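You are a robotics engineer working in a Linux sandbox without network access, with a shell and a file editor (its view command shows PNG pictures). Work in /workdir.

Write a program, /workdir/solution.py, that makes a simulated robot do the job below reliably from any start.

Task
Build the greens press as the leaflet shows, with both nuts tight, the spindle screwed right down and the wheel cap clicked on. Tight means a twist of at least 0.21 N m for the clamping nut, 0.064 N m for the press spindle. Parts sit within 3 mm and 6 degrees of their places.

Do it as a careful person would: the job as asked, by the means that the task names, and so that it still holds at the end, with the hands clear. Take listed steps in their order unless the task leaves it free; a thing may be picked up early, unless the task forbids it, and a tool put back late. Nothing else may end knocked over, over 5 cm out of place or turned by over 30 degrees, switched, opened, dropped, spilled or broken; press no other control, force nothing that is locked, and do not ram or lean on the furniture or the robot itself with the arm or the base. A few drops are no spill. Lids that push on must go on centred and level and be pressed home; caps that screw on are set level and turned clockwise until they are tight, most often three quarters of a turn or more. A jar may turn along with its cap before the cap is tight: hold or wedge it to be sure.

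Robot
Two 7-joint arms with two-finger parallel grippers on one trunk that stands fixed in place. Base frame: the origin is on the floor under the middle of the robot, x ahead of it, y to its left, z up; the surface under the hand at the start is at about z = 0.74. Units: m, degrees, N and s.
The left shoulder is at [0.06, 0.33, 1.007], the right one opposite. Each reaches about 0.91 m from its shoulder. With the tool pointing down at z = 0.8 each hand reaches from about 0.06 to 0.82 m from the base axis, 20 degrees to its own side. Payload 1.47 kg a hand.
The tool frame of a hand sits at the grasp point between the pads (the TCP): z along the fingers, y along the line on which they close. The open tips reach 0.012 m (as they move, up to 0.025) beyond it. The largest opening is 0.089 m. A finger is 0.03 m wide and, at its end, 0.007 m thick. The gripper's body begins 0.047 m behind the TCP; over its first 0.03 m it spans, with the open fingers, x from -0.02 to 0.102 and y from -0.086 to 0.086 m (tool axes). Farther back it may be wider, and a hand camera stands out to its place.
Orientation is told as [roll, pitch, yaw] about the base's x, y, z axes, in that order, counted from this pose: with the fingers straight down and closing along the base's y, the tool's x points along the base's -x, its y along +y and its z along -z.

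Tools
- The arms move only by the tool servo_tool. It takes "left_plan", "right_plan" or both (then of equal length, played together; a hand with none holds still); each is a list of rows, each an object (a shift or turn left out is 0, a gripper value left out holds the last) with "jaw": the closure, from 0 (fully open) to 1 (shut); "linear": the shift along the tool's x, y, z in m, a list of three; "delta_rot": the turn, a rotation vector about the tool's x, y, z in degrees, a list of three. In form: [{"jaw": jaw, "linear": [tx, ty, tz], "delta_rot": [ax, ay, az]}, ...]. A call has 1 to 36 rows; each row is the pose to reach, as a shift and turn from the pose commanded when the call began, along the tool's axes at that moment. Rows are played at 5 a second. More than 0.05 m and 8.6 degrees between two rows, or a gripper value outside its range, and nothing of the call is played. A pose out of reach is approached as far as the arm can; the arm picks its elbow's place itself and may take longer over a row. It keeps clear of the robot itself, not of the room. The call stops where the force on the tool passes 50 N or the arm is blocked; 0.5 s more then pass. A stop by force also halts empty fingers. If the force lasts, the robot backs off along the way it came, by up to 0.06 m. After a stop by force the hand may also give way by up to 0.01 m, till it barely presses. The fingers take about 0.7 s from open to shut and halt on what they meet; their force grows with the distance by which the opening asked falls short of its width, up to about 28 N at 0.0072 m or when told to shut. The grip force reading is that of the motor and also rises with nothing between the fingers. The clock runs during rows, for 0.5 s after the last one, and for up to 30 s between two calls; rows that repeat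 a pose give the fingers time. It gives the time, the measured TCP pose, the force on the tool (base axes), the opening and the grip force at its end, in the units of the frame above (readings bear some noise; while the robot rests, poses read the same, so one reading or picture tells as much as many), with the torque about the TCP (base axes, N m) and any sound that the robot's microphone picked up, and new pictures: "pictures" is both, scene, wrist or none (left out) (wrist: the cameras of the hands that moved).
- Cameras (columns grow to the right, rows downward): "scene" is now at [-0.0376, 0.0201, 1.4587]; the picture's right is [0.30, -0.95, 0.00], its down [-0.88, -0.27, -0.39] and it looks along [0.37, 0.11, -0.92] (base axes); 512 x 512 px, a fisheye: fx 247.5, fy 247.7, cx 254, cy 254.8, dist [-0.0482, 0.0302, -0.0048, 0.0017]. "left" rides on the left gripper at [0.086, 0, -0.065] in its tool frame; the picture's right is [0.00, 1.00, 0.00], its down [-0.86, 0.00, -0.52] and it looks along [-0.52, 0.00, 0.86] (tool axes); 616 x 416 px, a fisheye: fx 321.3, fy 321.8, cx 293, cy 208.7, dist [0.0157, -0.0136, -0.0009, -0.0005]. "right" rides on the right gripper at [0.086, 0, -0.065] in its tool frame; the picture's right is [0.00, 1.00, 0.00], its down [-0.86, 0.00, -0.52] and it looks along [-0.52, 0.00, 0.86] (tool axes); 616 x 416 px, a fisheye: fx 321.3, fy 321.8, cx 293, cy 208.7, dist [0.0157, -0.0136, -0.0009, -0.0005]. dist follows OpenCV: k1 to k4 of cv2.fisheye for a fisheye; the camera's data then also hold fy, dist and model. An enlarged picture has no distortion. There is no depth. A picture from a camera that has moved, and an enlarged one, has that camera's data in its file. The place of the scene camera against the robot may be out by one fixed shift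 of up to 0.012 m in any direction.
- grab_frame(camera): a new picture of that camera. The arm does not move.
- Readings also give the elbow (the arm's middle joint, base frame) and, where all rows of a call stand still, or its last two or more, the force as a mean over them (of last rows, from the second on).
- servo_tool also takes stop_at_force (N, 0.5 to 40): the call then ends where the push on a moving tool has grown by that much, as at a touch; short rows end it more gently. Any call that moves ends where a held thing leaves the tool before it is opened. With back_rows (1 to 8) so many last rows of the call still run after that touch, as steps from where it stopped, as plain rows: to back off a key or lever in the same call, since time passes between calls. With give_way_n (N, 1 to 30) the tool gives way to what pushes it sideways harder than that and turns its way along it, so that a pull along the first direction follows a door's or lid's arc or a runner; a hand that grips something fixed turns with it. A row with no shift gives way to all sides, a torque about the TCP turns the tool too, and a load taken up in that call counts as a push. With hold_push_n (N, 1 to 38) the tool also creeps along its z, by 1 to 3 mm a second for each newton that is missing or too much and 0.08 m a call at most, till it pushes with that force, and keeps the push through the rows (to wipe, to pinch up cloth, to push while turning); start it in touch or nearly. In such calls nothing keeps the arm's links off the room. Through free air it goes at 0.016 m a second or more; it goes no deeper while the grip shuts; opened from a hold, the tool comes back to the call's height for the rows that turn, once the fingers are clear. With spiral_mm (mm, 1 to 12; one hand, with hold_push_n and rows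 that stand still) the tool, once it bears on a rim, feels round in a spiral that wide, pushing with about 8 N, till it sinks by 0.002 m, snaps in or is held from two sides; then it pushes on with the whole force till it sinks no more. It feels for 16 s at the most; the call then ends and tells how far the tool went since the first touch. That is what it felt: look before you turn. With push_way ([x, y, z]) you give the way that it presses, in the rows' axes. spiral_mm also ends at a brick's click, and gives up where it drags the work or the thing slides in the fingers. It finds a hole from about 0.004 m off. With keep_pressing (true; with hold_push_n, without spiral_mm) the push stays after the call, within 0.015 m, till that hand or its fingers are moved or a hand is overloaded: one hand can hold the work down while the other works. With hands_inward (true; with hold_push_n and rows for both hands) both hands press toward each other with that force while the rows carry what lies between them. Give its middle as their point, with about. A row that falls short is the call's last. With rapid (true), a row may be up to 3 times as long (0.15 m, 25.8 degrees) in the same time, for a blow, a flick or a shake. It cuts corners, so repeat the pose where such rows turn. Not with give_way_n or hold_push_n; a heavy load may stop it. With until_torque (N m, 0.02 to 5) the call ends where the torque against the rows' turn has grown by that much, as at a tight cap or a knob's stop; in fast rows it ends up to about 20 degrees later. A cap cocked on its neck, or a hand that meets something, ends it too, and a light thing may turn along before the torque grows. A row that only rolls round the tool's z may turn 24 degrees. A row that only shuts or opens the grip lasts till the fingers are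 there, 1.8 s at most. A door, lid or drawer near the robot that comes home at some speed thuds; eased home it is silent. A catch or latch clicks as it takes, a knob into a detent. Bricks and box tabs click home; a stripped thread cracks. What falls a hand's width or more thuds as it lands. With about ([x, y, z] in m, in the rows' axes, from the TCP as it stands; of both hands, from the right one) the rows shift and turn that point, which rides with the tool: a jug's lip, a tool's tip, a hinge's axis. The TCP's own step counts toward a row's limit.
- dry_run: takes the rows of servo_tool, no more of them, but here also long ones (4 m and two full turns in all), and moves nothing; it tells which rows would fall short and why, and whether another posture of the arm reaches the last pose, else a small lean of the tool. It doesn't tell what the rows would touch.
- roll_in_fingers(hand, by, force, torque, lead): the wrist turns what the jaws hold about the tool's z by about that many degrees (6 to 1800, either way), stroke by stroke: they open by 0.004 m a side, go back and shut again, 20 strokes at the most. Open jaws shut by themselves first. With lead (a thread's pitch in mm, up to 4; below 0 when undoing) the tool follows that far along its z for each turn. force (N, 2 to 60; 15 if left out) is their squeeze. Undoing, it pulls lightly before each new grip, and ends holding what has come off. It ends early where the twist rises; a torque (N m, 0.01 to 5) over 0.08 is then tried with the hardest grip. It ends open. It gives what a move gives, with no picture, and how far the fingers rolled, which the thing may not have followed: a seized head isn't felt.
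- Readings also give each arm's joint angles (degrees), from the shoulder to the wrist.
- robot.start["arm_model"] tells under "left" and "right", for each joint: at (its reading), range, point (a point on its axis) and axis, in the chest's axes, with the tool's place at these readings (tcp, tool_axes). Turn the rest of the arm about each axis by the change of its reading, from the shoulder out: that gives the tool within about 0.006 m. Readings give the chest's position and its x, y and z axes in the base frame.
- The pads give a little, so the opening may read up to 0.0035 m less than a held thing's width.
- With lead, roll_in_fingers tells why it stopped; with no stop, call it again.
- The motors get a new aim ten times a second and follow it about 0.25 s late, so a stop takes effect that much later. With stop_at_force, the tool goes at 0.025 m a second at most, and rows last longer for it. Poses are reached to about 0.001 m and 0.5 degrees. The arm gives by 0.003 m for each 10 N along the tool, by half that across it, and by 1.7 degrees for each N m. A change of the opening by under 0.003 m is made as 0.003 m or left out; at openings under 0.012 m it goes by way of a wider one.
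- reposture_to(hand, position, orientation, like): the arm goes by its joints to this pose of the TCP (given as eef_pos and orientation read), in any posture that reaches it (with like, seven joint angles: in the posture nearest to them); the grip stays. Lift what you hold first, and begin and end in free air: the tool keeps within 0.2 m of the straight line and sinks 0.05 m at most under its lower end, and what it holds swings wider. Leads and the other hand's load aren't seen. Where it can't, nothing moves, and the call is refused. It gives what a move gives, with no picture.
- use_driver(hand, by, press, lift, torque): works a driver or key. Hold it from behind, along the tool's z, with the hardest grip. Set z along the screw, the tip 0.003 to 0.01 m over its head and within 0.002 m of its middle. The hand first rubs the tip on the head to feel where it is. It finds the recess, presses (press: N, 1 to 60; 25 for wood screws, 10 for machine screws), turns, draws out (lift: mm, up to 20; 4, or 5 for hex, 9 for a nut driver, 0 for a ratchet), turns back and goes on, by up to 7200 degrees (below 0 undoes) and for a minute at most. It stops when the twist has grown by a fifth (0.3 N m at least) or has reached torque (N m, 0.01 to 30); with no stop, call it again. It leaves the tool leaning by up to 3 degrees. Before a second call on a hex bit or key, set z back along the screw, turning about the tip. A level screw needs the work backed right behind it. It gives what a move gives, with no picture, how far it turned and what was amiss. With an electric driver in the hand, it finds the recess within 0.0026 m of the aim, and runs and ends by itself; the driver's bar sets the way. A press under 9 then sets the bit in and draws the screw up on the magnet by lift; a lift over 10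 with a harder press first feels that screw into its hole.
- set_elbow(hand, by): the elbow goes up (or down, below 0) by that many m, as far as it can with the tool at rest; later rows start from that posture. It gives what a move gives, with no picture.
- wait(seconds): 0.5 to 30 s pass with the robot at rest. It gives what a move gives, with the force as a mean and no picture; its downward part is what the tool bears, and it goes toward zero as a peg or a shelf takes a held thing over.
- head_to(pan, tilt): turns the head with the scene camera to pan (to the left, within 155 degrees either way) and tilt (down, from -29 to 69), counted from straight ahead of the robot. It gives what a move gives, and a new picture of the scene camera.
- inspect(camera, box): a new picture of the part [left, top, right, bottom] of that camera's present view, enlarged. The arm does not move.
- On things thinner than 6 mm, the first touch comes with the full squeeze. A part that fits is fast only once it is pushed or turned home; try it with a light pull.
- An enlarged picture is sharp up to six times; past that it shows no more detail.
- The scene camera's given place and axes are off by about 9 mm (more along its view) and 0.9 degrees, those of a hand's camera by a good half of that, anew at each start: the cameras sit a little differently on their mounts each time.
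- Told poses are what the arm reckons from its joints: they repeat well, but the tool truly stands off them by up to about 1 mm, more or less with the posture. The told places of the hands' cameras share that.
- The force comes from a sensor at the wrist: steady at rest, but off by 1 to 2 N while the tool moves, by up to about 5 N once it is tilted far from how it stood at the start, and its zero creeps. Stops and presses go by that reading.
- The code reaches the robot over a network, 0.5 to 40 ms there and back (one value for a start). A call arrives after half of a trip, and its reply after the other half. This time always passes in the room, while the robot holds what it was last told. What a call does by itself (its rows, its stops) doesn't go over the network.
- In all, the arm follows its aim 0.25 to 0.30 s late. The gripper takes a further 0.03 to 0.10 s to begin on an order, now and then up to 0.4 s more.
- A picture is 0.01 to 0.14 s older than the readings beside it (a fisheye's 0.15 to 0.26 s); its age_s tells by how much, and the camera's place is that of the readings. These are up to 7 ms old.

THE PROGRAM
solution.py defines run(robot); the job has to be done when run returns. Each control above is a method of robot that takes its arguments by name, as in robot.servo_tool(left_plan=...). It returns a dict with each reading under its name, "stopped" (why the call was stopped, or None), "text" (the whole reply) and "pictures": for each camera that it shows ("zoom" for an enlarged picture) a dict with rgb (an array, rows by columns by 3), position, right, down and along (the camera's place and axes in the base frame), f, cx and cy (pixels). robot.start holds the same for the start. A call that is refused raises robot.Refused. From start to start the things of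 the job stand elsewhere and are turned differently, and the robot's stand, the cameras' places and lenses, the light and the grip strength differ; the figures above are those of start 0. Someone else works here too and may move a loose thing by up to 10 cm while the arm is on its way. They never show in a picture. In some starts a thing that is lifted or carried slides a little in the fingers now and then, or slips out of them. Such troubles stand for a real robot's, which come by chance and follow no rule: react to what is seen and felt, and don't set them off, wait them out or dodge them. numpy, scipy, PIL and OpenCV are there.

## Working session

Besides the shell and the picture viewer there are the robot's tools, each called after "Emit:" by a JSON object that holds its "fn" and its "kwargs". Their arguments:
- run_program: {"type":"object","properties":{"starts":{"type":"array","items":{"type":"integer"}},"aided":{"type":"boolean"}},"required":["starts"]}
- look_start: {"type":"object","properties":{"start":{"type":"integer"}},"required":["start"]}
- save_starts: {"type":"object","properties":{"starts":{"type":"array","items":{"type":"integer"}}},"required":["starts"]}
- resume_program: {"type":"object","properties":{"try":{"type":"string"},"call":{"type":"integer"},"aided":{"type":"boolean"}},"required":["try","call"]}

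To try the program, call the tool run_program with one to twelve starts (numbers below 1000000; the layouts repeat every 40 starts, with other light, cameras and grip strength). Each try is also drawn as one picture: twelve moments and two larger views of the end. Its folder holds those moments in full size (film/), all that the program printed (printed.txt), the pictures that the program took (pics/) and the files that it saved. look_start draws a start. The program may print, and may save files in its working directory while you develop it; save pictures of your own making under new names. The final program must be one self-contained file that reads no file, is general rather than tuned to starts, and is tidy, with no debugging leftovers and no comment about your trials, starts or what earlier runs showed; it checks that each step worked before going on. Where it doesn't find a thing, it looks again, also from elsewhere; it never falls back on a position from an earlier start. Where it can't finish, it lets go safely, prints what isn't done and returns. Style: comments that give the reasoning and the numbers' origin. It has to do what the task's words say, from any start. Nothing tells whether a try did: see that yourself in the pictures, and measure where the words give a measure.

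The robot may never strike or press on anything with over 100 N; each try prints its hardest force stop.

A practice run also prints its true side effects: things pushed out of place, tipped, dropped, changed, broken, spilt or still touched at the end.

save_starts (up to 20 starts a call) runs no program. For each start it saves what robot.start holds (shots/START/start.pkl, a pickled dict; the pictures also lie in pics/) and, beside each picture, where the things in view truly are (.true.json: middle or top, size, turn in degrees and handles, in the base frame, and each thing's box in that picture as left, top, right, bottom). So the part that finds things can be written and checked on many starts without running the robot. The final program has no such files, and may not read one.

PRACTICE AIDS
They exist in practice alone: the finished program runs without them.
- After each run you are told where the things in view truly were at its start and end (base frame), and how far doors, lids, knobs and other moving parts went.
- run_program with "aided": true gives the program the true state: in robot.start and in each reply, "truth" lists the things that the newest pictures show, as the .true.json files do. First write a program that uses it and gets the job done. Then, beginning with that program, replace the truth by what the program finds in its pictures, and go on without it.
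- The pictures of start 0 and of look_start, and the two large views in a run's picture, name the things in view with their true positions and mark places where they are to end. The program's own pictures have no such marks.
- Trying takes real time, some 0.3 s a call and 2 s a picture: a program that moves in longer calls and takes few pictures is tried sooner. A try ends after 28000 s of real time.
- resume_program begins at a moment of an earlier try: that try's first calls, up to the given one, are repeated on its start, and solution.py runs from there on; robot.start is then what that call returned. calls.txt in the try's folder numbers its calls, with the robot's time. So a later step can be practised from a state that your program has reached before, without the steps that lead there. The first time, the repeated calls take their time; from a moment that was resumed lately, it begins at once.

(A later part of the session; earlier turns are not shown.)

```bash
cd /workdir; cat src/p8_job.py; cat dev/h_base.py dev/h_job.py dev/h_flip.py
```

```text
# --------------------------------------------------------------------------
# The job
# --------------------------------------------------------------------------

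class Step:
    """One part and its seat (mm, degrees) on a base. `mate` is what it has to be lined up with.

    The part is brought to `entry` mm above its seat; the rest of the way it is
    screwed or pressed. Or it is let go `drop` mm above its seat, and slides there."""

    def __init__(self, shape, z, x=0, yaw=0, base=STAND, mate=None, entry=0.0, drop=0.0):
        self.shape, self.base, self.mate = shape, base, mate
        self.seat, self.entry, self.drop = standing(x * MM, 0, z * MM, yaw), entry * MM, drop * MM


RODS = (ROD_X, -ROD_X)
# The leaflet's order. Each height is the sum of the parts' sizes below it.
# The rods thicken at 160 mm. A beam held by its middle jams there at the slightest tilt,
# while a free one finds its way; so it is let go just above, with both rods through it.
# The threads begin 7.6 mm (nut) and 9.3 mm (spindle) before their ends, as felt by the hand.
STEPS = [Step(DISH, 10), Step(TRIVET, 14, yaw=45), Step(CUP, 26), Step(PLATE, 30),
         *[Step(SLEEVE, 10, x, mate=STAND) for x in RODS],
         Step(BEAM, 120, drop=44),
         *[Step(SPACER, 132, x, mate=STAND) for x in RODS],
         Step(BUSH, 122, mate=BEAM),
         Step(BEAM, 148, drop=16),
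         *[Step(WASHER, 160, x, mate=STAND) for x in RODS],
         *[Step(NUT, 168, x, mate=STAND, entry=7.6) for x in RODS],
         Step(SPINDLE, 112, mate=BUSH, entry=9.3),
         Step(WHEEL, 67, base=SQUARED_SPINDLE),
         Step(CAP, 85, base=SQUARED_SPINDLE, mate=SQUARED_SPINDLE)]
# Pitch (mm) and twist (N m): about half as much again as the 0.21 and 0.064 that count as tight.
THREADS = {NUT: (1.25, 0.3), SPINDLE: (1.5, 0.1)}
FIRM = 38           # N: push fits take up to about 35
TRIES = 6


class Press(Workplace):
    def __init__(self, robot):
        super().__init__(robot)
        # One hand measures the stand and fits the parts, so that its errors cancel; the stand
        # is on the left. The other hand brings what that one can't reach.
        self.fitter = self.arms[1]
        self.fitted = []        # the stand and all that is on it

    def latest(self, shape):
        return next((thing for thing in reversed(self.fitted) if thing.shape is shape), None)

    def locate_stand(self):
        """Measure each rod from right above it. The fitted parts go with the stand."""
        self.fitted = self.fitted or self.find(STAND)
        arm, stand, rods = self.fitter, self.fitted[0], []
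        way = arm.outward(stand.pose[:3, 3])
        way += wrap(bearing(stand.pose[:3, 0]) - way, 180)
        for x in RODS:
            rod = carry(stand.pose, [(x * MM, 0, z * MM) for z in (155, 181, 215)])
            poses = [arm.raised(hand_pose(rod[2], way, 0, roll), self.things, MARGIN, OPEN)
                     for roll in (0, 10, -10, 20, -20)]
            self.go(arm, min(poses, key=arm.cost), OPEN)
            pose, support = self.measure([arm.close_up(rod[:2], 12 * MM)], stand, 8 * MM)
            if support < GLIMPSED:
                raise Trouble("the stand's rods aren't where they were")
            rods.append(carry(pose, (x * MM, 0, 0)))
        change = standing(*np.mean(rods, axis=0), bearing(rods[0] - rods[1])) @ inverse(stand.pose)
        for thing in self.fitted:
            thing.pose = change @ thing.pose

    def locate_square(self, spindle):
        """Measure from two sides how the spindle's square has ended up."""
        arm, views, foot = self.fitter, [], spindle.pose[:3, 3]
        for way in (0, -100):
            self.go(arm, hand_pose(foot + (0, 0, 0.125), arm.outward(foot) + way), OPEN)
            views.append(arm.close_up(foot + [(0, 0, 0.045), (0, 0, 0.095)], 20 * MM))
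            views[-1].hidden_by = self.others(spindle)
        guess = search(views, SQUARED_SPINDLE, spindle.pose, 4 * MM, range(-45, 45, 3))
        pose, support = fit(views, SQUARED_SPINDLE, guess, [0.002, 0.002, 0.004, 0, 0, 3], 3 * MM)
        if support < GLIMPSED:
            raise Trouble("the spindle's square can't be made out")
        for _ in range(2):
            pose = pose @ turn("Z", edge_turn(views, SQUARED_SPINDLE, pose))
        spindle.shape, spindle.pose = SQUARED_SPINDLE, pose

    def upright_over(self, point):
        """The arm that can best point straight down at this point, and that pose."""
        def pose(arm):
            return hand_pose(point, arm.outward(point))

        arm = min(self.arms, key=lambda arm: arm.stretch(pose(arm)))
        if self.fitter.stretch(pose(self.fitter)) < LONGEST:
            arm = self.fitter
        return arm, arm.in_reach(pose(arm))

    def feel_top(self, part, seat, force=0):
        """Press on a part with the shut fingertips. Returns how far it then stands above its seat."""
        arm, pose = self.upright_over(carry(seat, (0, 0, part.shape.height + tip_length(0))))
        above = arm.in_reach(arm.raised(pose, self.things, MARGIN, 0))
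        self.go(arm, above, 0)
        arm.set_jaws(0)
        if force:
            arm.move(shift(z=-3 * MM) @ pose, 3 * MM, stop_at_force=TOUCH)
            for _ in range(2):
                arm.push(force)
            arm.move(shift(z=force * 0.3 * MM + 3 * MM) @ arm.pose)      # the arm gives by 0.3 mm a newton
        arm.move(shift(z=-5 * MM) @ pose, 2 * MM, stop_at_force=TOUCH)
        height = arm.pose[2, 3] - pose[2, 3]
        arm.move(above)
        return height

    def screw_down(self, part, seat):
        """Turn a nut or the spindle until it is tight, and feel that it is right down."""
        (pitch, torque), pinch = THREADS[part.shape], part.shape.pinches[0]
        height = pinch.low + tip_length(pinch.width)        # of the TCP above the part's underside
        arm, pose = self.upright_over(carry(part.pose, (0, 0, height)))
        self.go(arm, self.hover(arm, pose, part), OPEN)
        seen, support = self.measure([arm.close_up(part.points(), 10 * MM)], part, 3 * MM, 30)
        if support > SEEN:
            pose[:2, 3] = seen[:2, 3]
        arm.set_jaws(pinch.width + 18 * MM)
        for _ in range(TRIES):      # a call makes about three turns, and there are six or seven
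            arm.move(pose, 5 * MM, stop_at_force=2 * TOUCH)
            stopped = arm.read(self.robot.roll_in_fingers(
                hand=arm.side, by=1800, force=15, torque=torque, lead=pitch))
            pose[2, 3] = max(arm.pose[2, 3], seat[2, 3] + height)
            part.pose = frame(pose[:3, 3] - (0, 0, height), seat[:3, :3])
            if stopped:
                break
        arm.move(self.hover(arm, arm.pose, part), 0.015)
        if "torque" not in (stopped or ""):
            raise Trouble(f"the {part.shape.name} doesn't get tight: {stopped}")
        if abs(gap := self.feel_top(part, part.pose) + part.pose[2, 3] - seat[2, 3]) > 2.5 * MM:
            raise Trouble(f"the {part.shape.name} is tight {gap / MM:.0f} mm above its seat")

    def bring(self, step, goal):
        """Move a part of the step's kind until it is seen to be at the goal. Returns it."""
        # A part that nothing guides is put down again if it is half the allowed 3 mm off.
        guided, puts = step.mate or step.drop or step.base is not STAND, 0
        for _ in range(2 * TRIES):
            # A part that has slipped out may have landed just where it was to go.
            part = min(self.find(step.shape, [goal]), key=lambda part: np.linalg.norm((part.pose - goal)[:3, 3]))
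            miss = as_step(inverse(goal) @ part.pose)
            askew = abs(wrap(miss[5], step.shape.period)) if step.shape is TRIVET else 0
            near = np.linalg.norm(miss[:3]) < (4 if guided else min(2.6, 1.4 + 0.2 * puts)) * MM
            if near and max(askew, lean(part.pose)) < 3:
                return part
            moves = lean(part.pose) < 1 and plan_move(part, goal, [self.fitter], self.things, SLANTS_TO_FIT)
            if not moves:
                self.bring_closer(part, goal, self.fitter)
            elif self.sight(pick := moves[0]):
                self.take(pick)
                seat = moves[1].pose @ inverse(pick.hold)
                self.put_on(self.fitter, seat, pick.opening, self.latest(step.mate), step.drop)
                puts += 1
        raise Trouble(f"the {step.shape.name} doesn't come to rest at its place")

    def fit_part(self, step):
        if step.shape in (DISH, BEAM):
            self.locate_stand()
        seat = self.latest(step.base).pose @ step.seat
        part = self.bring(step, shift(z=step.entry) @ seat)
        if step.shape in THREADS:
            self.screw_down(part, seat)
        if step.shape is NUT and (first := self.latest(NUT)):
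            self.screw_down(first, first.pose)      # the second nut may have drawn the beams further down
        if step.shape is SPINDLE:
            self.locate_square(part)
        if step.shape is BUSH and (gap := self.feel_top(part, seat, FIRM)) > 2.5 * MM:
            raise Trouble(f"the bush stands {gap / MM:.0f} mm proud")
        if step.shape is CAP:
            self.feel_top(part, seat, FIRM)
            if not any("snap" in sound for arm in self.arms for sound in arm.heard):
                raise Trouble("the wheel cap didn't click")
        if step.shape is not SPINDLE:
            part.pose = seat
        self.loose.remove(part)
        self.fitted.append(part)

    def insist(self, action, *arguments):
        """Do something; after a mishap, clear up and try again."""
        for tries in range(TRIES):
            try:
                if tries:
                    self.recover()
                return action(*arguments)
            except (Trouble, self.robot.Refused) as trouble:
                print(f"Mishap: {trouble}.")
        raise Trouble("it went wrong too often")

    def hands_off(self):
        self.recover()
        for arm in self.arms:
            self.park(arm)


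def run(robot):
    press, steps = Press(robot), list(STEPS)
    try:
        press.insist(press.take_stock)
        while steps:
            press.insist(press.fit_part, steps[0])
            del steps[0]
        print("The press is built.")
    except Trouble:
        print("Not done: " + ", ".join(step.shape.name for step in steps) + ".")
    try:
        press.insist(press.hands_off)
    except Trouble:
        print("The hands could not be moved clear.")

# ---------------- dev harness
import pickle,time,os,traceback,sys
np.set_printoptions(precision=4,suppress=True,linewidth=200)
_print=print
def print(*a,**k):
    with open('log.txt','a') as f: _print(*a,file=f)
def say(*a): _print(*a); print(*a)
class Spy:
    def __init__(s,r,verbose=0): s.r=r; s.start=r.start; s.Refused=r.Refused; s.n=0; s.verbose=verbose; s.jmax=np.zeros(7); s.truth=None
    def __getattr__(s,name):
        f=getattr(s.r,name)
        def g(**k):
            rep=f(**k); s.n+=1
            if rep.get('truth'): s.truth=rep['truth']
            for side in ('left','right'):
                if side+'_joint angles' in rep: s.jmax=np.maximum(s.jmax,np.abs(rep[side+'_joint angles']))
            if name not in ('grab_frame','inspect','wait','set_elbow') and (s.verbose or rep.get('stopped') or 'reach' in rep['text'] or 'hold_push_n' in k or name!='servo_tool'):
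                side=k.get('hand') or ('left' if 'left_plan' in k else 'right')
                extra=[l for l in rep['text'].split('\n') if not l.startswith(('left_','right_','t:','chest','head pan','left joints allow','right joints allow'))]
                print('   #%d %s %s'%(s.n,name[:5],side[0]),{a:b for a,b in k.items() if 'plan' not in a and a not in('push_way','hand')},'z%.1f'%((rep.get(side+'_eef_pos',[0,0,TABLE])[2]-TABLE)*1e3),'F',rep.get(side+'_contact_force'),'w',rep.get(side+'_width'),' | '.join(extra).replace('the commanded pose now lies on the row\'s line, as far along as the tool got','').replace('the force on the tool changed by as much as was asked','FORCE').replace('hand out of reach, approached as far as the arm can','SHORT')[:330],rep.get(side+'_joint angles') if 'reach' in rep['text'] else '')
            return rep
        return g
PICS=[0]
def draw(view,items,name):
    im=view.rgb.copy()
    for shape,pose in items:
        p,w=view.edges(shape,pose)
        if not len(p): continue
        px,n=view.outline(inverse(view.pose)@pose,p,w); off,cl=view.nearest_edges(px,n,3)
        for q,o,c in zip(px,off,cl): cv2.circle(im,(int(q[0]*16),int(q[1]*16)),16,(0,255,0) if c>.2 and abs(o)<1.5 else (255,0,255),-1,cv2.LINE_AA,4)
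    PICS[0]+=1; cv2.putText(im,'%d %s'%(PICS[0],name),(4,18),0,.6,(255,255,0),2)
    cv2.imwrite('o%03d.jpg'%PICS[0],im[...,::-1])
def packv(v): return {k:x for k,x in v.__dict__.items() if k not in('tone','colours','hidden_by','open')}
def unpackv(d):
    v=View.__new__(View); v.__dict__.update(d); v.tone=cv2.GaussianBlur(np.log(v.rgb.astype(np.float32)+30),(0,0),.8); v.hidden_by=[]
    v.correct(inverse(v.told)@v.pose); return v
SHAPES={v.name:v for v in list(globals().values()) if isinstance(v,Shape) and v is not SQUARED_SPINDLE}
LOOKS=[]; CALL=None
def mm(a,b):
    d=np.r_[(a[:3,3]-b[:3,3])*1e3,Rotation.from_matrix(a[:3,:3]@b[:3,:3].T).as_rotvec(degrees=True)]
    return '[%.1f %.1f %.1f|%.1f %.1f %.1f]'%tuple(d)
_measure=Workplace.measure
def measure(self,views,thing,*a,**k):
    pose,sup=_measure(self,views,thing,*a,**k); who=sys._getframe(1).f_code.co_name
    for view in views:
        draw(view,[(thing.shape,pose)],who+' %.2f'%sup)
        LOOKS.append((PICS[0],who,packv(view),thing.shape.name,thing.pose,pose,sup,[(t.shape.name,t.pose) for t in view.hidden_by]))
    print('  o%d %s %s %s %.2f'%(PICS[0],who,thing.shape.name.split()[-1],mm(pose,thing.pose),sup))
    return pose,sup
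Workplace.measure=measure
_feel=Workplace.feel_load
def feel(self,arm,view):
    g=arm.pose@arm.grip; r=_feel(self,arm,view)
    if r: print('    SLID',mm(arm.pose@arm.grip,g),'%.2f w%.1f'%(arm.grip_support,arm.width*1e3)); draw(view,[(arm.load.shape,arm.load.pose)],'slid')
    return r
Workplace.feel_load=feel
_cal=calibrate
def calibrate(views,thing,span):
    r=_cal(views,thing,span); print('  cal',thing.shape.name,as_step(r[0]),mm(r[1],thing.pose),r[2]); return r
def save_state(w,tag,extra=None):
    d=dict(n=w.robot.n,things=[(t.shape.name,t.pose,t in w.loose) for t in w.things],fix=[a.fix for a in w.arms],aim=[a.table_hue for a in w.arms],strays=[s.name for s in w.strays],rounds=w.rounds,extra=extra,
           load=[(w.things.index(a.load),a.grip,a.held_width,a.grip_support) if a.load is not None else None for a in w.arms],mount=[a.mount for a in w.arms],lens=[packv(a.lens) for a in w.arms])
    pickle.dump(d,open('state_%s.pkl'%tag,'wb')); print('STATE',tag,'call',w.robot.n)
    if w.survey is not None and not os.path.exists('survey.pkl'): pickle.dump([packv(v) for v in w.survey.views],open('survey.pkl','wb'))
def load_state(cls,robot,folder,tag):
    d=pickle.load(open('/workdir/runs/%s/state_%s.pkl'%(folder,tag),'rb'))
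    st=dict(robot.start); st['pictures']=pickle.load(open('/workdir/shots/0/start.pkl','rb'))['pictures']
    if 'left_eef_pos' not in st: st.update({k:v for k,v in robot.wait(seconds=.5).items() if k!='pictures'}); d['n']+=1
    robot.start=st; w=cls(robot); robot.n=CALL or d["n"]
    w.things=[Thing(SHAPES[n],p) for n,p,_ in d['things']]; w.loose=[t for t,(_,_,l) in zip(w.things,d['things']) if l]
    for a,f,aim,l,m,le in zip(w.arms,d['fix'],d['aim'],d['load'],d['mount'],d['lens']):
        a.fix,a.mount,a.lens,a.table_hue=f,m,unpackv(le),aim
        if l: a.load,a.grip,a.held_width,a.grip_support=w.things[l[0]],*l[1:]
    w.survey=Survey([unpackv(v) for v in pickle.load(open('/workdir/runs/%s/survey.pkl'%folder,'rb'))])
    w.strays={SHAPES[n] for n in d.get('strays',())}; w.rounds=d.get('rounds',0)
    for a in w.arms:
        if a.table_hue is None: a.table_hue=np.median([v.table_hue() for v in w.survey.views],axis=0)
    return w,d['extra']

RESUME=None      # (folder, tag)
STOP_AFTER=None
_run=run
T0=time.time()
def save_press(w,tag):
    save_state(w,tag,[w.things.index(t) for t in w.fitted])
    if w.survey is not None: pickle.dump([packv(v) for v in w.survey.views],open('survey%d.pkl'%w.rounds,'wb')) if not os.path.exists('survey%d.pkl'%w.rounds) else None
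_fit_part=Press.fit_part
def fit_part(self,step):
    i=STEPS.index(step); print('=== step',i,step.shape.name,'t%.0f'%(time.time()-T0),'call',self.robot.n)
    _fit_part(self,step); save_press(self,'%d'%i)
    if STOP_AFTER==i: raise KeyboardInterrupt
Press.fit_part=fit_part
_take_stock=Press.take_stock
def take_stock(self):
    if RESUME: return
    _take_stock(self); save_press(self,'s')
    if STOP_AFTER=='s': raise KeyboardInterrupt
Press.take_stock=take_stock
_pick_out=Workplace.pick_out
def pick_out(self,shape,least):
    if not os.path.exists('survey%d.pkl'%self.rounds): pickle.dump([packv(v) for v in self.survey.views],open('survey%d.pkl'%self.rounds,'wb'))
    n=len(self.things); _pick_out(self,shape,least)
    t=self.things[n] if len(self.things)>n else None
    print('  found',shape.name,(t.pose[:3,3].round(3),round(lean(t.pose)),round(bearing(t.pose[:3,2] if lean(t.pose)>5 else t.pose[:3,0]))) if t else None,' '.join('%.2f'%s for s in DET[0][:3]))
Workplace.pick_out=pick_out
DET=[[]]; _detect=Survey.detect
def detect(self,*a):
    r=_detect(self,*a); DET[0]=[s for s,_ in r]; return r
Survey.detect=detect
def pp(p): return '(%.3f %.3f z%.0f lean%.0f b%.0f)'%(p[0,3],p[1,3],(p[2,3]-TABLE)*1e3,lean(p),bearing(p[:3,2] if 5<lean(p)<175 else p[:3,0]))
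def pm(t): m=t.middle(); return '(%.3f %.3f z%.0f lean%.0f b%.0f)'%(m[0],m[1],(m[2]-TABLE)*1e3,lean(t.pose),bearing(t.pose[:3,2] if 5<lean(t.pose)<175 else t.pose[:3,0]))
def tru(w,shape,near):
    t=w.robot.truth or []; t=t.get('things',[]) if isinstance(t,dict) else t
    t=[x for x in t if x['name']==shape.name]
    if not t: return ''
    x=min(t,key=lambda x:np.linalg.norm(np.array(x['centre'])-near))
    return 'TRUE (%.3f %.3f z%.0f tilt%s yaw%s)'%(x['centre'][0],x['centre'][1],(x['centre'][2]-TABLE)*1e3,x['tilt'],x['yaw'])
_sight=Workplace.sight
def sight(self,g):
    print(' pick',g.thing.shape.name,g.arm.side,pm(g.thing),g.arm.angles(g.pose).round(),'w%.0f'%(g.pinch.width*1e3),'roomy' if g.roomy else 'tight','t%.0f'%(time.time()-T0),'call',self.robot.n)
    r=_sight(self,g)
    if not r: print('   not as expected',pm(g.thing))
    return r
Workplace.sight=sight
_sd=Workplace.set_down
def set_down(self,arm,spot,opening,tumble=False):
    print(' set down',pp(spot),arm.angles(spot@inverse(arm.grip)).round(),'TUMBLE' if tumble else ''); return _sd(self,arm,spot,opening,tumble)
Workplace.set_down=set_down
_bc=Workplace.bring_closer
def bring_closer(self,part,seat,arm):
    if lean(part.pose)>1 and part.shape is not SPINDLE: save_press(self,'c%d'%self.robot.n)
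    return _bc(self,part,seat,arm)
Workplace.bring_closer=bring_closer
EXAMS=[]; _identify=identify; WP=[None]
def identify(views,shape,foot,hue):
    t=time.time(); r=_identify(views,shape,foot,hue)
    for v in views: draw(v,[(shape,r)] if r is not None else [],'ident '+shape.name)
    tr=tru(WP[0],shape,foot)
    pickle.dump((shape.name,foot,hue,r,tr,[packv(v) for v in views],[(t.shape.name,t.pose) for t in views[0].hidden_by]),open('exam%03d.pkl'%PICS[0],'wb'))
    print('  o%d IDENT %s at %s ->'%(PICS[0],shape.name,foot.round(3)),pm(Thing(shape,r)) if r is not None else None,tr,'%.0fs'%(time.time()-t)); return r
_ex=Workplace.examine
def examine(self,part):
    WP[0]=self; r=_ex(self,part)
    if not r: print('   examine: no')
    return r
Workplace.examine=examine
_wd=Workplace.detect
def wdetect(self,shape,*stray):
    t=time.time(); r=_wd(self,shape,*stray)
    if stray:
        save_press(self,'h%d'%self.rounds)
        print('  HUNT',shape.name,'%.0fs'%(time.time()-t),'round',self.rounds,' '.join('%.2f%s'%(s,pm(x)) for s,x in r[:5]))
    return r
Workplace.detect=wdetect
DROP=0.0; DROP_ONLY=None; DROPS=[0]; MAXDROPS=99
RNG=np.random.default_rng()
_play=Arm.play
def play(self,poses,opening=None,**k):
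    if (self.load is not None and sys._getframe(1).f_code.co_name=='travel' and len(poses)>2 and DROPS[0]<MAXDROPS and RNG.random()<DROP
            and (DROP_ONLY is None or self.load.shape.name in DROP_ONLY) and sys._getframe(4).f_code.co_name not in ('put_aside',) and self.load.shape.name not in DROPPED[-2:]):
        n=int(RNG.integers(1,min(13,len(poses)))); name=self.load.shape.name; DROPPED.append(name); DROPS[0]+=1
        rows=[as_step(inverse(self.pose)@p) for p in poses[:n+2]]
        rows=[{'linear':s[:3].tolist(),'delta_rot':s[3:].tolist()} for s in rows]; rows[n-1]['jaw']=float(np.clip(1-(self.width+.012)/OPEN,0,1))
        self.read(self.robot.servo_tool(**{self.side+'_plan':rows}))
        print('DROP',name,'row',n,pm(Thing(self.load.shape,self.pose@self.grip)))
        self.robot.wait(seconds=1); _play(self,[self.pose],0); return 'test drop'
    return _play(self,poses,opening,**k)
DROPPED=[]
Arm.play=play
_ls=Press.locate_stand
def locate_stand(self):
    _ls(self); p=self.fitted[0].pose; print('  stand',p[:2,3],'%.2f'%bearing(p[:3,0]))
Press.locate_stand=locate_stand
_ft=Press.feel_top
def feel_top(self,part,seat,force=0):
    r=_ft(self,part,seat,force); print('  top',part.shape.name,'%.1f (seat %.1f)'%(r*1e3,(seat[2,3]-TABLE)*1e3)); return r
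Press.feel_top=feel_top
_bring=Press.bring
def bring(self,step,goal):
    p=_bring(self,step,goal); print('  off',mm(p.pose,goal)); return p
Press.bring=bring
_fit=fit
def fit(views,shape,guess,*a):
    r=_fit(views,shape,guess,*a)
    if shape is SQUARED_SPINDLE and len(views)==2:
        for v in views: draw(v,[(shape,r[0])],'square')
        print('  o%d square z%.1f yaw %.1f %.2f'%(PICS[0],(r[0][2,3]-TABLE)*1e3,bearing(r[0][:3,0]),r[1]))
    return r
_T=Trouble.__init__
def _tr(self,*a): _T(self,*a); say('TROUBLE',*a)
Trouble.__init__=_tr
def run(robot):
    global Press,STEPS
    robot=Spy(robot); box=[]
    try:
        if RESUME:
            w,ex=load_state(Press,robot,*RESUME); w.fitted=[w.things[i] for i in ex]
            if len(ex)>16: w.fitted[16].shape=SQUARED_SPINDLE
            n=max(0,len(ex)-1)
            w.insist(w.take_stock)
            for step in STEPS[n:]: w.insist(w.fit_part,step)
            w.insist(w.hands_off)
        else: _run(robot)
    except KeyboardInterrupt: pass
    except Exception: say(traceback.format_exc())
    say('calls',robot.n,'t%.0f'%(time.time()-T0),'jmax',robot.jmax.round()); pickle.dump(LOOKS,open('looks.pkl','wb'))

def overturn(w,shape,slant,tilt):
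    part=min(w.find(shape),key=lambda t:t.pose[0,3]); others=w.others(part)
    spot=next(w.spare_places(part))
    picks=[g for arm in w.arms for p in shape.pinches[:1] for s in p.spins for g in [Grasp(arm,part,p,s,slant,False)] if np.isfinite(g.cost()) and g.fits(others)]
    if not picks: say('no pick',shape.name); return
    pick=min(picks,key=lambda g:g.cost()); arm=pick.arm
    if not w.sight(pick): raise Trouble('moved')
    w.take(pick)
    poses=[arm.raised(hand_pose(s[:3,3],a,tilt),others,.003,arm.width+.01,shape,arm.grip) for s in w.spare_places(part) for a in range(0,360,20)]
    pose=min(poses,key=lambda p:arm.strain(p)+p[2,3]*50)
    w.go(arm,arm.raised(pose,others,MARGIN,*arm.bulk())); arm.move(pose,.005,stop_at_force=5)
    part.pose=arm.pose@arm.grip; part.pose=shift(z=TABLE-part.foot()[2])@part.pose; arm.load=None; arm.set_jaws(pick.opening+.01)
    arm.move(shift(z=.003)@arm.pose@way_back(shape),.005); arm.move(arm.raised(arm.pose,w.things,MARGIN,OPEN),.015)
    print('OVERTURNED',shape.name,pm(part)); w.relocate(part)
def right(w,shape,si):
    seat=w.find(STAND)[0].pose@(STEPS[si].seat if si<16 else STEPS[15].seat@STEPS[si].seat)
    for i in range(6):
        part=max(w.find(shape),key=lambda t:lean(t.pose))
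        if lean(part.pose)<1: say('UPRIGHT',shape.name,i); return
        w.bring_closer(part,seat,w.fitter)
def _run(robot):
    w=Press(robot); w.insist(w.take_stock)
    for shape,si,slant,tilt in ((CAP,17,60,-62),(WHEEL,16,50,-58),(PLATE,3,60,-55)):
        try:
            print('=====',shape.name); w.insist(overturn,w,shape,slant,tilt); w.insist(right,w,shape,si)
        except Trouble: pass
    w.insist(w.hands_off)
```

```bash
cd /workdir; grep -v "found\|STATE\|Mishap\| cal \|repos" runs/042_start205/log.txt | cut -c1-190 | head -120
```

```text
===== wheel cap
no pick wheel cap
UPRIGHT wheel cap 0
===== hand wheel
 pick hand wheel right (0.507 -0.017 z9 lean0 b1) [-89.  50.  -0.] w24 tight t169 call 79
  o1 sight wheel [0.0 0.3 0.0|0.0 0.0 0.1] 0.96
  o2 take wheel [-0.5 0.0 0.0|0.0 0.0 0.3] 0.93
OVERTURNED hand wheel (0.535 -0.113 z45 lean108 b-100)
  o4 IDENT hand wheel at [ 0.535 -0.113  0.74 ] -> None TRUE (0.506 -0.108 z50 tilt90 yaw171.0) 8s
   examine: no
TROUBLE the hand wheel is gone from its place
  HUNT hand wheel 7s round 1 0.12(0.511 -0.121 z9 lean0 b19) 0.11(0.520 -0.108 z8 lean180 b-94) 0.10(0.493 -0.114 z10 lean180 b-119) 0.09(0.457 -0.115 z11 lean0 b8) 0.07(0.535 -0.100 z9 lean
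  o6 IDENT hand wheel at [ 0.511 -0.121  0.741] -> None TRUE (0.506 -0.108 z50 tilt90 yaw171.0) 8s
   examine: no
  o8 IDENT hand wheel at [ 0.52  -0.108  0.74 ] -> None TRUE (0.506 -0.108 z50 tilt90 yaw171.0) 8s
   examine: no
  o10 IDENT hand wheel at [ 0.493 -0.114  0.742] -> None TRUE (0.506 -0.108 z50 tilt90 yaw171.0) 8s
   examine: no
  o12 IDENT hand wheel at [ 0.457 -0.115  0.742] -> None TRUE (0.506 -0.108 z50 tilt90 yaw171.0) 8s
   examine: no
  o14 IDENT hand wheel at [ 0.535 -0.1    0.741] -> None TRUE (0.506 -0.108 z50 tilt90 yaw171.0) 8s
   examine: no
  HUNT hand wheel 11s round 2 0.13(0.531 -0.117 z10 lean1 b24) 0.12(0.509 -0.105 z9 lean180 b-98) 0.11(0.510 -0.097 z9 lean0 b2) 0.08(0.466 -0.115 z8 lean0 b7) 0.08(0.564 -0.098 z8 lean180 b
  o16 IDENT hand wheel at [ 0.531 -0.117  0.741] -> None TRUE (0.506 -0.108 z50 tilt90 yaw171.0) 8s
   examine: no
  o18 IDENT hand wheel at [ 0.509 -0.105  0.741] -> None TRUE (0.506 -0.108 z50 tilt90 yaw171.0) 8s
   examine: no
  o20 IDENT hand wheel at [ 0.51  -0.097  0.741] -> None TRUE (0.506 -0.108 z50 tilt90 yaw171.0) 8s
   examine: no
  o22 IDENT hand wheel at [ 0.466 -0.115  0.739] -> None TRUE (0.506 -0.108 z50 tilt90 yaw171.0) 8s
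   examine: no
  o24 IDENT hand wheel at [ 0.564 -0.098  0.741] -> None TRUE (0.506 -0.108 z50 tilt90 yaw171.0) 8s
   examine: no
  HUNT hand wheel 12s round 3 0.14(0.510 -0.120 z9 lean0 b19) 0.10(0.513 -0.105 z9 lean180 b-97) 0.09(0.522 -0.122 z9 lean180 b-172) 0.09(0.467 -0.118 z8 lean0 b6) 0.08(0.472 -0.088 z9 lean1
  o26 IDENT hand wheel at [ 0.51  -0.12   0.741] -> None TRUE (0.506 -0.108 z50 tilt90 yaw171.0) 8s
   examine: no
  o28 IDENT hand wheel at [ 0.513 -0.105  0.741] -> None TRUE (0.506 -0.108 z50 tilt90 yaw171.0) 8s
   examine: no
  o30 IDENT hand wheel at [ 0.522 -0.122  0.741] -> None TRUE (0.506 -0.108 z50 tilt90 yaw171.0) 8s
   examine: no
  o32 IDENT hand wheel at [ 0.467 -0.118  0.74 ] -> None TRUE (0.506 -0.108 z50 tilt90 yaw171.0) 8s
   examine: no
  o34 IDENT hand wheel at [ 0.472 -0.088  0.742] -> None TRUE (0.506 -0.108 z50 tilt90 yaw171.0) 8s
   examine: no
TROUBLE the hand wheel is nowhere to be seen
  HUNT hand wheel 7s round 4 0.11(0.513 -0.122 z9 lean0 b20) 0.10(0.471 -0.119 z8 lean0 b11) 0.10(0.519 -0.108 z8 lean180 b176) 0.07(0.539 -0.123 z10 lean0 b31) 0.07(0.571 -0.118 z10 lean1 b
  o36 IDENT hand wheel at [ 0.513 -0.122  0.741] -> None TRUE (0.506 -0.108 z50 tilt90 yaw171.0) 8s
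   examine: no
  o38 IDENT hand wheel at [ 0.471 -0.119  0.74 ] -> None TRUE (0.506 -0.108 z50 tilt90 yaw171.0) 7s
   examine: no
  o40 IDENT hand wheel at [ 0.519 -0.108  0.74 ] -> None TRUE (0.506 -0.108 z50 tilt90 yaw171.0) 7s
   examine: no
  o42 IDENT hand wheel at [ 0.539 -0.123  0.742] -> None TRUE (0.506 -0.108 z50 tilt90 yaw171.0) 7s
   examine: no
  o44 IDENT hand wheel at [ 0.571 -0.118  0.741] -> None TRUE (0.506 -0.108 z50 tilt90 yaw171.0) 7s
   examine: no
  HUNT hand wheel 11s round 5 0.15(0.518 -0.110 z9 lean0 b5) 0.13(0.509 -0.106 z9 lean180 b-98) 0.12(0.524 -0.115 z8 lean180 b-171) 0.08(0.476 -0.140 z8 lean180 b-108) 0.08(0.468 -0.119 z9 l
  o46 IDENT hand wheel at [ 0.518 -0.11   0.74 ] -> None TRUE (0.506 -0.108 z50 tilt90 yaw171.0) 8s
   examine: no
  o48 IDENT hand wheel at [ 0.509 -0.106  0.741] -> None TRUE (0.506 -0.108 z50 tilt90 yaw171.0) 8s
   examine: no
  o50 IDENT hand wheel at [ 0.524 -0.115  0.741] -> None TRUE (0.506 -0.108 z50 tilt90 yaw171.0) 8s
   examine: no
  o52 IDENT hand wheel at [ 0.476 -0.14   0.741] -> None TRUE (0.506 -0.108 z50 tilt90 yaw171.0) 8s
   examine: no
  o54 IDENT hand wheel at [ 0.468 -0.119  0.741] -> None TRUE (0.506 -0.108 z50 tilt90 yaw171.0) 8s
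   examine: no
  HUNT hand wheel 14s round 6 0.14(0.514 -0.122 z9 lean0 b20) 0.14(0.510 -0.106 z9 lean180 b-98) 0.10(0.490 -0.104 z9 lean180 b-109) 0.08(0.465 -0.116 z8 lean0 b9) 0.07(0.569 -0.118 z9 lean0
  o56 IDENT hand wheel at [ 0.514 -0.122  0.741] -> None TRUE (0.506 -0.108 z50 tilt90 yaw171.0) 8s
   examine: no
  o58 IDENT hand wheel at [ 0.51  -0.106  0.741] -> None TRUE (0.506 -0.108 z50 tilt90 yaw171.0) 8s
   examine: no
  o60 IDENT hand wheel at [ 0.49  -0.104  0.741] -> None TRUE (0.506 -0.108 z50 tilt90 yaw171.0) 7s
   examine: no
  o62 IDENT hand wheel at [ 0.465 -0.116  0.74 ] -> None TRUE (0.506 -0.108 z50 tilt90 yaw171.0) 8s
   examine: no
  o64 IDENT hand wheel at [ 0.569 -0.118  0.741] -> None TRUE (0.506 -0.108 z50 tilt90 yaw171.0) 8s
   examine: no
TROUBLE the hand wheel is nowhere to be seen
  HUNT hand wheel 7s round 7 0.13(0.513 -0.121 z9 lean0 b7) 0.12(0.520 -0.108 z8 lean180 b-94) 0.11(0.467 -0.120 z9 lean0 b6) 0.08(0.537 -0.124 z10 lean0 b32) 0.06(0.484 -0.081 z9 lean180 b-
  o66 IDENT hand wheel at [ 0.513 -0.121  0.741] -> None TRUE (0.506 -0.108 z50 tilt90 yaw171.0) 7s
   examine: no
  o68 IDENT hand wheel at [ 0.52  -0.108  0.741] -> None TRUE (0.506 -0.108 z50 tilt90 yaw171.0) 7s
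   examine: no
  o70 IDENT hand wheel at [ 0.467 -0.12   0.741] -> None TRUE (0.506 -0.108 z50 tilt90 yaw171.0) 8s
   examine: no
  o72 IDENT hand wheel at [ 0.537 -0.124  0.742] -> None TRUE (0.506 -0.108 z50 tilt90 yaw171.0) 8s
   examine: no
  o74 IDENT hand wheel at [ 0.484 -0.081  0.741] -> None TRUE (0.506 -0.108 z50 tilt90 yaw171.0) 7s
   examine: no
  HUNT hand wheel 11s round 8 0.14(0.519 -0.109 z9 lean0 b1) 0.10(0.471 -0.118 z8 lean0 b13) 0.09(0.490 -0.104 z9 lean180 b-104) 0.09(0.524 -0.114 z9 lean179 b-172) 0.09(0.510 -0.129 z9 lean
  o76 IDENT hand wheel at [ 0.519 -0.109  0.74 ] -> None TRUE (0.506 -0.108 z50 tilt90 yaw171.0) 8s
   examine: no
  o78 IDENT hand wheel at [ 0.471 -0.118  0.74 ] -> None TRUE (0.506 -0.108 z50 tilt90 yaw171.0) 8s
   examine: no
  o80 IDENT hand wheel at [ 0.49  -0.104  0.742] -> None TRUE (0.506 -0.108 z50 tilt90 yaw171.0) 8s
   examine: no
  o82 IDENT hand wheel at [ 0.524 -0.114  0.741] -> None TRUE (0.506 -0.108 z50 tilt90 yaw171.0) 8s
   examine: no
  o84 IDENT hand wheel at [ 0.51  -0.129  0.741] -> None TRUE (0.506 -0.108 z50 tilt90 yaw171.0) 7s
   examine: no
  HUNT hand wheel 13s round 9 0.13(0.509 -0.121 z9 lean0 b19) 0.12(0.512 -0.107 z9 lean180 b-95) 0.10(0.489 -0.104 z9 lean180 b-108) 0.08(0.462 -0.115 z9 lean0 b15) 0.08(0.564 -0.096 z9 lean
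  o86 IDENT hand wheel at [ 0.509 -0.121  0.741] -> None TRUE (0.506 -0.108 z50 tilt90 yaw171.0) 8s
   examine: no
  o88 IDENT hand wheel at [ 0.512 -0.107  0.742] -> None TRUE (0.506 -0.108 z50 tilt90 yaw171.0) 8s
   examine: no
  o90 IDENT hand wheel at [ 0.489 -0.104  0.741] -> None TRUE (0.506 -0.108 z50 tilt90 yaw171.0) 8s
   examine: no
  o92 IDENT hand wheel at [ 0.462 -0.115  0.741] -> None TRUE (0.506 -0.108 z50 tilt90 yaw171.0) 8s
   examine: no
  o94 IDENT hand wheel at [ 0.564 -0.096  0.741] -> None TRUE (0.506 -0.108 z50 tilt90 yaw171.0) 7s
   examine: no
TROUBLE the hand wheel is nowhere to be seen
  HUNT hand wheel 7s round 10 0.12(0.509 -0.122 z10 lean1 b18) 0.10(0.520 -0.108 z8 lean180 b-94) 0.09(0.465 -0.119 z10 lean0 b12) 0.08(0.538 -0.124 z9 lean0 b13) 0.08(0.532 -0.101 z10 lean1
  o96 IDENT hand wheel at [ 0.509 -0.122  0.741] -> None TRUE (0.506 -0.108 z50 tilt90 yaw171.0) 7s
   examine: no
  o98 IDENT hand wheel at [ 0.52  -0.108  0.74 ] -> None TRUE (0.506 -0.108 z50 tilt90 yaw171.0) 7s
   examine: no
  o100 IDENT hand wheel at [ 0.465 -0.119  0.742] -> None TRUE (0.506 -0.108 z50 tilt90 yaw171.0) 7s
   examine: no
```

```bash
cd /workdir; cat > dev/lg.sh <<'E'
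#!/bin/bash
# filtered log of a run
grep -v "found\|STATE\|Mishap\| cal \|repos\|examine: no" /workdir/runs/$1/log.txt | cut -c1-${2:-170}
E
chmod +x dev/lg.sh; dev/lg.sh 042_start205 | sed -n '/=== press plate/,$p' | head -40; echo; dev/lg.sh 042_start212 | grep -v "None" | head -70
```

```text
===== press plate
 pick press plate right (0.638 0.015 z37 lean0 b-0) [-45.  60.  -0.] w24 tight t2858 call 962
  o155 sight plate [-3.2 -1.1 0.0|0.0 0.0 -0.0] 0.91
  o156 take plate [-0.1 -0.0 0.0|-0.0 0.0 -0.0] 0.91
   #972 servo r {} z116.6 F [0.7, 0.9, 0.7] w 0.0 stopped in row 12 (right hand): the held thing left the tool; the commanded pose is now the measured one 
TROUBLE the press plate has slipped out
  HUNT hand wheel 9s round 16 0.11(0.511 -0.120 z8 lean0 b18) 0.10(0.467 -0.121 z10 lean0 b6) 0.09(0.520 -0.108 z8 lean180 b-93) 0.08(0.538 -0.123 z10 lean0 b13) 0.08(0.4
  o158 IDENT hand wheel at [ 0.511 -0.12   0.74 ] -> None TRUE (0.506 -0.108 z50 tilt90 yaw171.0) 9s
  o160 IDENT hand wheel at [ 0.467 -0.121  0.742] -> None TRUE (0.506 -0.108 z50 tilt90 yaw171.0) 9s
  o162 IDENT hand wheel at [ 0.52  -0.108  0.74 ] -> None TRUE (0.506 -0.108 z50 tilt90 yaw171.0) 9s
  o164 IDENT hand wheel at [ 0.538 -0.123  0.742] -> None TRUE (0.506 -0.108 z50 tilt90 yaw171.0) 9s
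  o166 IDENT hand wheel at [ 0.495 -0.105  0.741] -> None TRUE (0.506 -0.108 z50 tilt90 yaw171.0) 8s
  HUNT press plate 10s round 16 0.81(0.592 0.027 z38 lean1 b-0) 0.33(0.823 0.208 z67 lean125 b-20) 0.32(0.793 0.271 z67 lean126 b-137) 0.31(0.845 0.110 z164 lean125 b-3) 
  o168 IDENT press plate at [0.592 0.027 0.739] -> (0.590 0.027 z37 lean0 b-0) TRUE (0.589 0.026 z38 tilt0 yaw-103.0) 3s
  HUNT hand wheel 14s round 17 0.14(0.518 -0.112 z9 lean0 b7) 0.11(0.524 -0.114 z8 lean180 b-172) 0.10(0.467 -0.118 z9 lean0 b5) 0.10(0.491 -0.104 z9 lean180 b-104) 0.07(
  o170 IDENT hand wheel at [ 0.518 -0.112  0.741] -> None TRUE (0.506 -0.108 z50 tilt90 yaw171.0) 9s
  o172 IDENT hand wheel at [ 0.524 -0.114  0.741] -> None TRUE (0.506 -0.108 z50 tilt90 yaw171.0) 10s
  o174 IDENT hand wheel at [ 0.467 -0.118  0.74 ] -> None TRUE (0.506 -0.108 z50 tilt90 yaw171.0) 9s
  o176 IDENT hand wheel at [ 0.491 -0.104  0.742] -> None TRUE (0.506 -0.108 z50 tilt90 yaw171.0) 9s
  o178 IDENT hand wheel at [ 0.57  -0.117  0.741] -> None TRUE (0.506 -0.108 z50 tilt90 yaw171.0) 9s
  HUNT hand wheel 16s round 18 0.16(0.515 -0.122 z9 lean0 b10) 0.11(0.520 -0.109 z9 lean0 b91) 0.10(0.490 -0.111 z9 lean180 b-123) 0.09(0.467 -0.120 z9 lean0 b6) 0.09(0.5
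  o180 IDENT hand wheel at [ 0.515 -0.122  0.741] -> None TRUE (0.506 -0.108 z50 tilt90 yaw171.0) 9s
  o182 IDENT hand wheel at [ 0.52  -0.109  0.74 ] -> None TRUE (0.506 -0.108 z50 tilt90 yaw171.0) 9s
  o184 IDENT hand wheel at [ 0.49  -0.111  0.741] -> None TRUE (0.506 -0.108 z50 tilt90 yaw171.0) 9s
  o186 IDENT hand wheel at [ 0.467 -0.12   0.741] -> None TRUE (0.506 -0.108 z50 tilt90 yaw171.0) 9s
  o188 IDENT hand wheel at [ 0.564 -0.111  0.741] -> None TRUE (0.506 -0.108 z50 tilt90 yaw171.0) 9s
 pick press plate right (0.590 0.027 z37 lean0 b-0) [-45.  60.  -0.] w24 tight t3454 call 1152
  o189 sight plate [-0.8 -1.8 0.0|0.0 0.0 -0.0] 0.91
  o190 take plate [-0.2 0.3 0.0|0.0 0.0 -0.0] 0.89
OVERTURNED press plate (0.535 0.028 z37 lean115 b-100)
  o192 IDENT press plate at [0.535 0.028 0.74 ] -> (0.537 0.005 z30 lean126 b-101) TRUE (0.538 0.006 z31 tilt126 yaw153.0) 6s
 pick press plate left (0.537 0.005 z30 lean126 b-101) [-100.  -30.   -0.] w8 roomy t3514 call 1172
  o193 sight plate [1.6 4.7 0.0|-0.0 -0.0 0.8] 0.73
   #1179 servo l {'stop_at_force': 5} z124.7 F [-2.3, 1.0, -0.5] w 0.0445 stopped in row 6 (left hand): FORCE;  
TROUBLE the fingers didn't get hold of the press plate
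 pick press plate right (0.539 0.009 z30 lean126 b-100) [-100.  -30.   -0.] w8 roomy t3547 call 1183
  o194 sight plate [-1.0 -1.5 0.0|-0.0 -0.0 -0.5] 0.76
   #1189 servo r {'stop_at_force': 5} z122.5 F [0.2, 0.4, 0.9] w 0.0445 stopped in row 7 (right hand): FORCE;  
TROUBLE the fingers didn't get hold of the press plate
 pick press plate left (0.538 0.008 z30 lean126 b-100) [-100.  -30.   -0.] w8 roomy t3576 call 1193

===== wheel cap
 pick wheel cap left (0.539 -0.220 z7 lean0 b0) [-120.   60.   -0.] w24 tight t177 call 80
  o1 sight cap [-0.2 -0.1 0.0|0.0 0.0 -0.0] 0.99
  o2 take cap [0.2 -0.2 0.0|0.0 0.0 0.0] 1.00
OVERTURNED wheel cap (0.478 -0.098 z11 lean123 b179)
TROUBLE the wheel cap is gone from its place
  HUNT wheel cap 11s round 1 0.81(0.822 0.579 z19 lean1 b-0) 0.45(0.829 0.509 z11 lean89 b11) 0.44(0.746 0.817 z12 lean91 b-11) 0.44(0.640 0.733 z12 lean93 b-93) 0.44(0.8
  o6 IDENT wheel cap at [0.822 0.579 0.751] -> (0.833 0.561 z35 lean94 b62)  4s
no pick wheel cap
TROUBLE no hand can take the wheel cap to its place
  HUNT wheel cap 11s round 2 1.00(0.825 0.600 z12 lean91 b71) 0.71(0.737 0.915 z12 lean91 b-1) 0.65(0.746 0.831 z13 lean90 b-4) 0.56(0.747 0.863 z12 lean89 b-1) 0.50(0.74
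  HUNT wheel cap 14s round 3 0.91(0.813 0.588 z18 lean0 b-0) 0.56(0.827 0.516 z17 lean1 b-0) 0.56(0.423 0.381 z12 lean91 b130) 0.53(0.670 0.590 z12 lean89 b-27) 0.49(0.47
  o14 IDENT wheel cap at [0.813 0.588 0.75 ] -> (0.801 0.578 z18 lean0 b-1)  5s
  o16 IDENT wheel cap at [0.827 0.516 0.75 ] -> (0.811 0.522 z17 lean153 b-32)  4s
  o18 IDENT wheel cap at [0.423 0.381 0.741] -> (0.402 0.355 z13 lean77 b166)  4s
TROUBLE no hand can take the wheel cap to its place
  HUNT wheel cap 10s round 4 0.73(0.829 0.576 z11 lean91 b-4) 0.66(0.818 0.576 z20 lean87 b-175) 0.53(0.746 0.893 z13 lean88 b-10) 0.52(0.809 0.591 z19 lean92 b131) 0.49(
  o22 IDENT wheel cap at [0.818 0.576 0.749] -> (0.836 0.563 z34 lean90 b64)  1s
TROUBLE no hand can take the wheel cap to its place
  HUNT wheel cap 10s round 5 0.93(0.820 0.599 z21 lean91 b127) 0.77(0.746 0.896 z11 lean88 b-2) 0.57(0.420 0.380 z22 lean90 b129) 0.52(0.746 0.837 z12 lean90 b-4) 0.50(0.
  o24 IDENT wheel cap at [0.82  0.599 0.75 ] -> (0.801 0.578 z16 lean158 b-38)  5s
  HUNT wheel cap 15s round 6 0.88(0.816 0.590 z18 lean1 b-0) 0.69(0.747 0.893 z13 lean88 b-8) 0.54(0.670 0.591 z12 lean89 b-28) 0.53(0.429 0.385 z12 lean90 b126) 0.50(0.7
  o30 IDENT wheel cap at [0.816 0.59  0.75 ] -> (0.800 0.578 z16 lean157 b-33)  5s
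  o32 IDENT wheel cap at [0.67  0.591 0.741] -> (0.647 0.589 z12 lean90 b-143)  4s
  HUNT wheel cap 17s round 7 0.73(0.649 0.587 z18 lean90 b-147) 0.59(0.670 0.590 z13 lean90 b-27) 0.58(0.810 0.591 z21 lean89 b127) 0.55(0.749 0.822 z13 lean88 b-11) 0.50
  o38 IDENT wheel cap at [0.649 0.587 0.747] -> (0.637 0.575 z18 lean101 b131)  4s
 pick wheel cap left (0.637 0.575 z18 lean101 b131) [132.  -2.  -6.] w24 roomy t1117 call 401
  o39 sight cap [-0.3 -4.5 0.0|0.0 -0.0 -1.7] 0.30
  o41 IDENT wheel cap at [0.637 0.575 0.747] -> (0.640 0.569 z16 lean63 b-47)  5s
   not as expected (0.640 0.569 z16 lean63 b-47)
TROUBLE no hand can take the wheel cap to its place
  HUNT wheel cap 11s round 8 1.00(0.826 0.599 z12 lean90 b56) 0.70(0.746 0.901 z11 lean88 b-2) 0.62(0.737 0.915 z12 lean91 b-1) 0.57(0.745 0.881 z13 lean89 b1) 0.57(0.746
  HUNT wheel cap 15s round 9 0.95(0.810 0.587 z17 lean0 b0) 0.67(0.826 0.516 z14 lean0 b-0) 0.66(0.747 0.894 z12 lean88 b-12) 0.61(0.425 0.379 z16 lean179 b180) 0.59(0.74
  o47 IDENT wheel cap at [0.81  0.587 0.75 ] -> (0.802 0.578 z16 lean177 b176)  6s
  HUNT wheel cap 17s round 10 0.64(0.747 0.891 z13 lean88 b-6) 0.58(0.814 0.590 z17 lean0 b-0) 0.56(0.748 0.818 z14 lean88 b-10) 0.50(0.645 0.733 z12 lean95 b-93) 0.49(0.
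  o55 IDENT wheel cap at [0.814 0.59  0.75 ] -> (0.802 0.578 z15 lean177 b176)  6s
TROUBLE the wheel cap is nowhere to be seen
  HUNT wheel cap 11s round 11 0.92(0.820 0.600 z21 lean91 b115) 0.74(0.746 0.826 z11 lean89 b-3) 0.70(0.744 0.891 z13 lean90 b-4) 0.55(0.746 0.913 z13 lean90 b-4) 0.54(0.
  o63 IDENT wheel cap at [0.82 0.6  0.75] -> (0.801 0.577 z15 lean163 b79)  5s
  HUNT wheel cap 14s round 12 0.60(0.423 0.378 z11 lean90 b127) 0.54(0.669 0.590 z11 lean89 b-26) 0.51(0.826 0.516 z17 lean1 b0) 0.51(0.437 0.397 z16 lean177 b-180) 0.50(
  o69 IDENT wheel cap at [0.423 0.378 0.74 ] -> (0.403 0.343 z13 lean73 b-174)  4s
TROUBLE no hand can take the wheel cap to its place
TROUBLE it went wrong too often
===== hand wheel
 pick hand wheel left (0.555 -0.083 z9 lean0 b2) [-88.  50.  -0.] w24 tight t1752 call 629
  o70 sight wheel [-0.4 -1.2 0.0|0.0 0.0 -0.2] 0.93
  o71 take wheel [-0.0 -0.1 0.0|0.0 0.0 0.3] 0.93
OVERTURNED hand wheel (0.530 0.572 z45 lean108 b160)
TROUBLE the hand wheel is gone from its place
  HUNT hand wheel 8s round 13 0.82(0.486 0.628 z10 lean0 b56) 0.16(0.510 0.656 z10 lean179 b-112) 0.14(0.474 0.635 z9 lean180 b-110) 0.13(0.498 0.618 z9 lean1 b29) 0.11(0
  o75 IDENT hand wheel at [0.486 0.628 0.742] -> (0.485 0.628 z8 lean0 b57) TRUE (0.486 0.629 z9 tilt0 yaw57.0) 3s
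  HUNT wheel cap 11s round 13 0.89(0.821 0.578 z19 lean2 b-0) 0.49(0.746 0.817 z15 lean88 b-1) 0.49(0.568 0.732 z14 lean93 b-95) 0.46(0.845 0.086 z47 lean88 b-30) 0.43(0.
  o77 IDENT wheel cap at [0.821 0.578 0.751] -> (0.802 0.577 z19 lean0 b-0)  5s
  HUNT wheel cap 15s round 14 0.58(0.746 0.820 z13 lean88 b-0) 0.57(0.815 0.590 z17 lean1 b0) 0.55(0.746 0.901 z11 lean88 b-2) 0.51(0.670 0.590 z13 lean90 b-27) 0.48(0.56
  o89 IDENT wheel cap at [0.815 0.59  0.749] -> (0.801 0.576 z17 lean19 b-103)  6s
  o91 IDENT wheel cap at [0.67  0.59  0.741] -> (0.646 0.589 z12 lean86 b-142)  4s
  HUNT wheel cap 18s round 15 0.62(0.816 0.589 z13 lean0 b-0) 0.57(0.746 0.822 z11 lean90 b1) 0.51(0.670 0.590 z13 lean90 b-27) 0.44(0.641 0.733 z13 lean94 b-93) 0.42(0.7
  o95 IDENT wheel cap at [0.816 0.589 0.745] -> (0.802 0.577 z16 lean173 b-100)  6s
  o99 IDENT wheel cap at [0.67  0.59  0.741] -> (0.638 0.595 z12 lean82 b-139)  2s
 pick hand wheel left (0.485 0.628 z8 lean0 b57) [147.  50.  -0.] w24 tight t2306 call 831
  o102 sight wheel [-0.4 0.4 0.0|0.0 0.0 0.2] 0.88
  o103 take wheel [-0.2 -0.3 0.0|-0.0 0.0 0.0] 0.91
OVERTURNED hand wheel (0.529 0.572 z46 lean108 b160)
TROUBLE the hand wheel is gone from its place
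  HUNT hand wheel 9s round 16 0.80(0.587 0.520 z16 lean6 b-147) 0.21(0.614 0.545 z10 lean180 b-134) 0.15(0.625 0.527 z9 lean0 b-8) 0.14(0.579 0.536 z9 lean0 b34) 0.12(0.6
  o107 IDENT hand wheel at [0.587 0.52  0.743] -> (0.586 0.520 z14 lean9 b-140) TRUE (0.587 0.520 z17 tilt9 yaw39.0) 3s
  HUNT wheel cap 13s round 16 0.86(0.826 0.576 z22 lean91 b-9) 0.54(0.747 0.892 z14 lean87 b-7) 0.51(0.647 0.732 z15 lean94 b-93) 0.48(0.816 0.569 z26 lean88 b-177) 0.44(
  o109 IDENT wheel cap at [0.826 0.576 0.751] -> (0.801 0.578 z16 lean162 b-24)  8s
  o111 IDENT wheel cap at [0.647 0.732 0.744] -> (0.649 0.737 z12 lean90 b90)  6s
no pick hand wheel
```

```bash
cd /workdir; cat dev/ov.py; dev/lg.sh 042_start212 | grep -n "o4 \|o3 " ; python3 dev/ov.py 042_start212 3 4 5 6 13 14; cp /tmp/v.png /tmp/v1.png;  python3 dev/ov.py 042_start205 3 4 191 192 193 194
```

```text
import sys,glob,cv2,numpy as np
d=glob.glob('/workdir/runs/%s*'%sys.argv[1])[0]; ids=[int(a) for a in sys.argv[2:]]
ims=[cv2.imread('%s/o%03d.jpg'%(d,i)) for i in ids]; n=min(4,len(ims)); H=420 if len(ims)>2 else 600
ims=[cv2.resize(i,None,fx=H/max(i.shape[:2]),fy=H/max(i.shape[:2]),interpolation=cv2.INTER_AREA) for i in ims]
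ims=[np.pad(i,((0,H-i.shape[0]),(0,H-i.shape[1]),(0,0))) for i in ims]
while len(ims)%n: ims.append(ims[0]*0)
cv2.imwrite('/tmp/v.png',np.vstack([np.hstack(ims[i:i+n]) for i in range(0,len(ims),n)]))
6:  o4 IDENT wheel cap at [ 0.478 -0.098  0.74 ] -> None  4s
```

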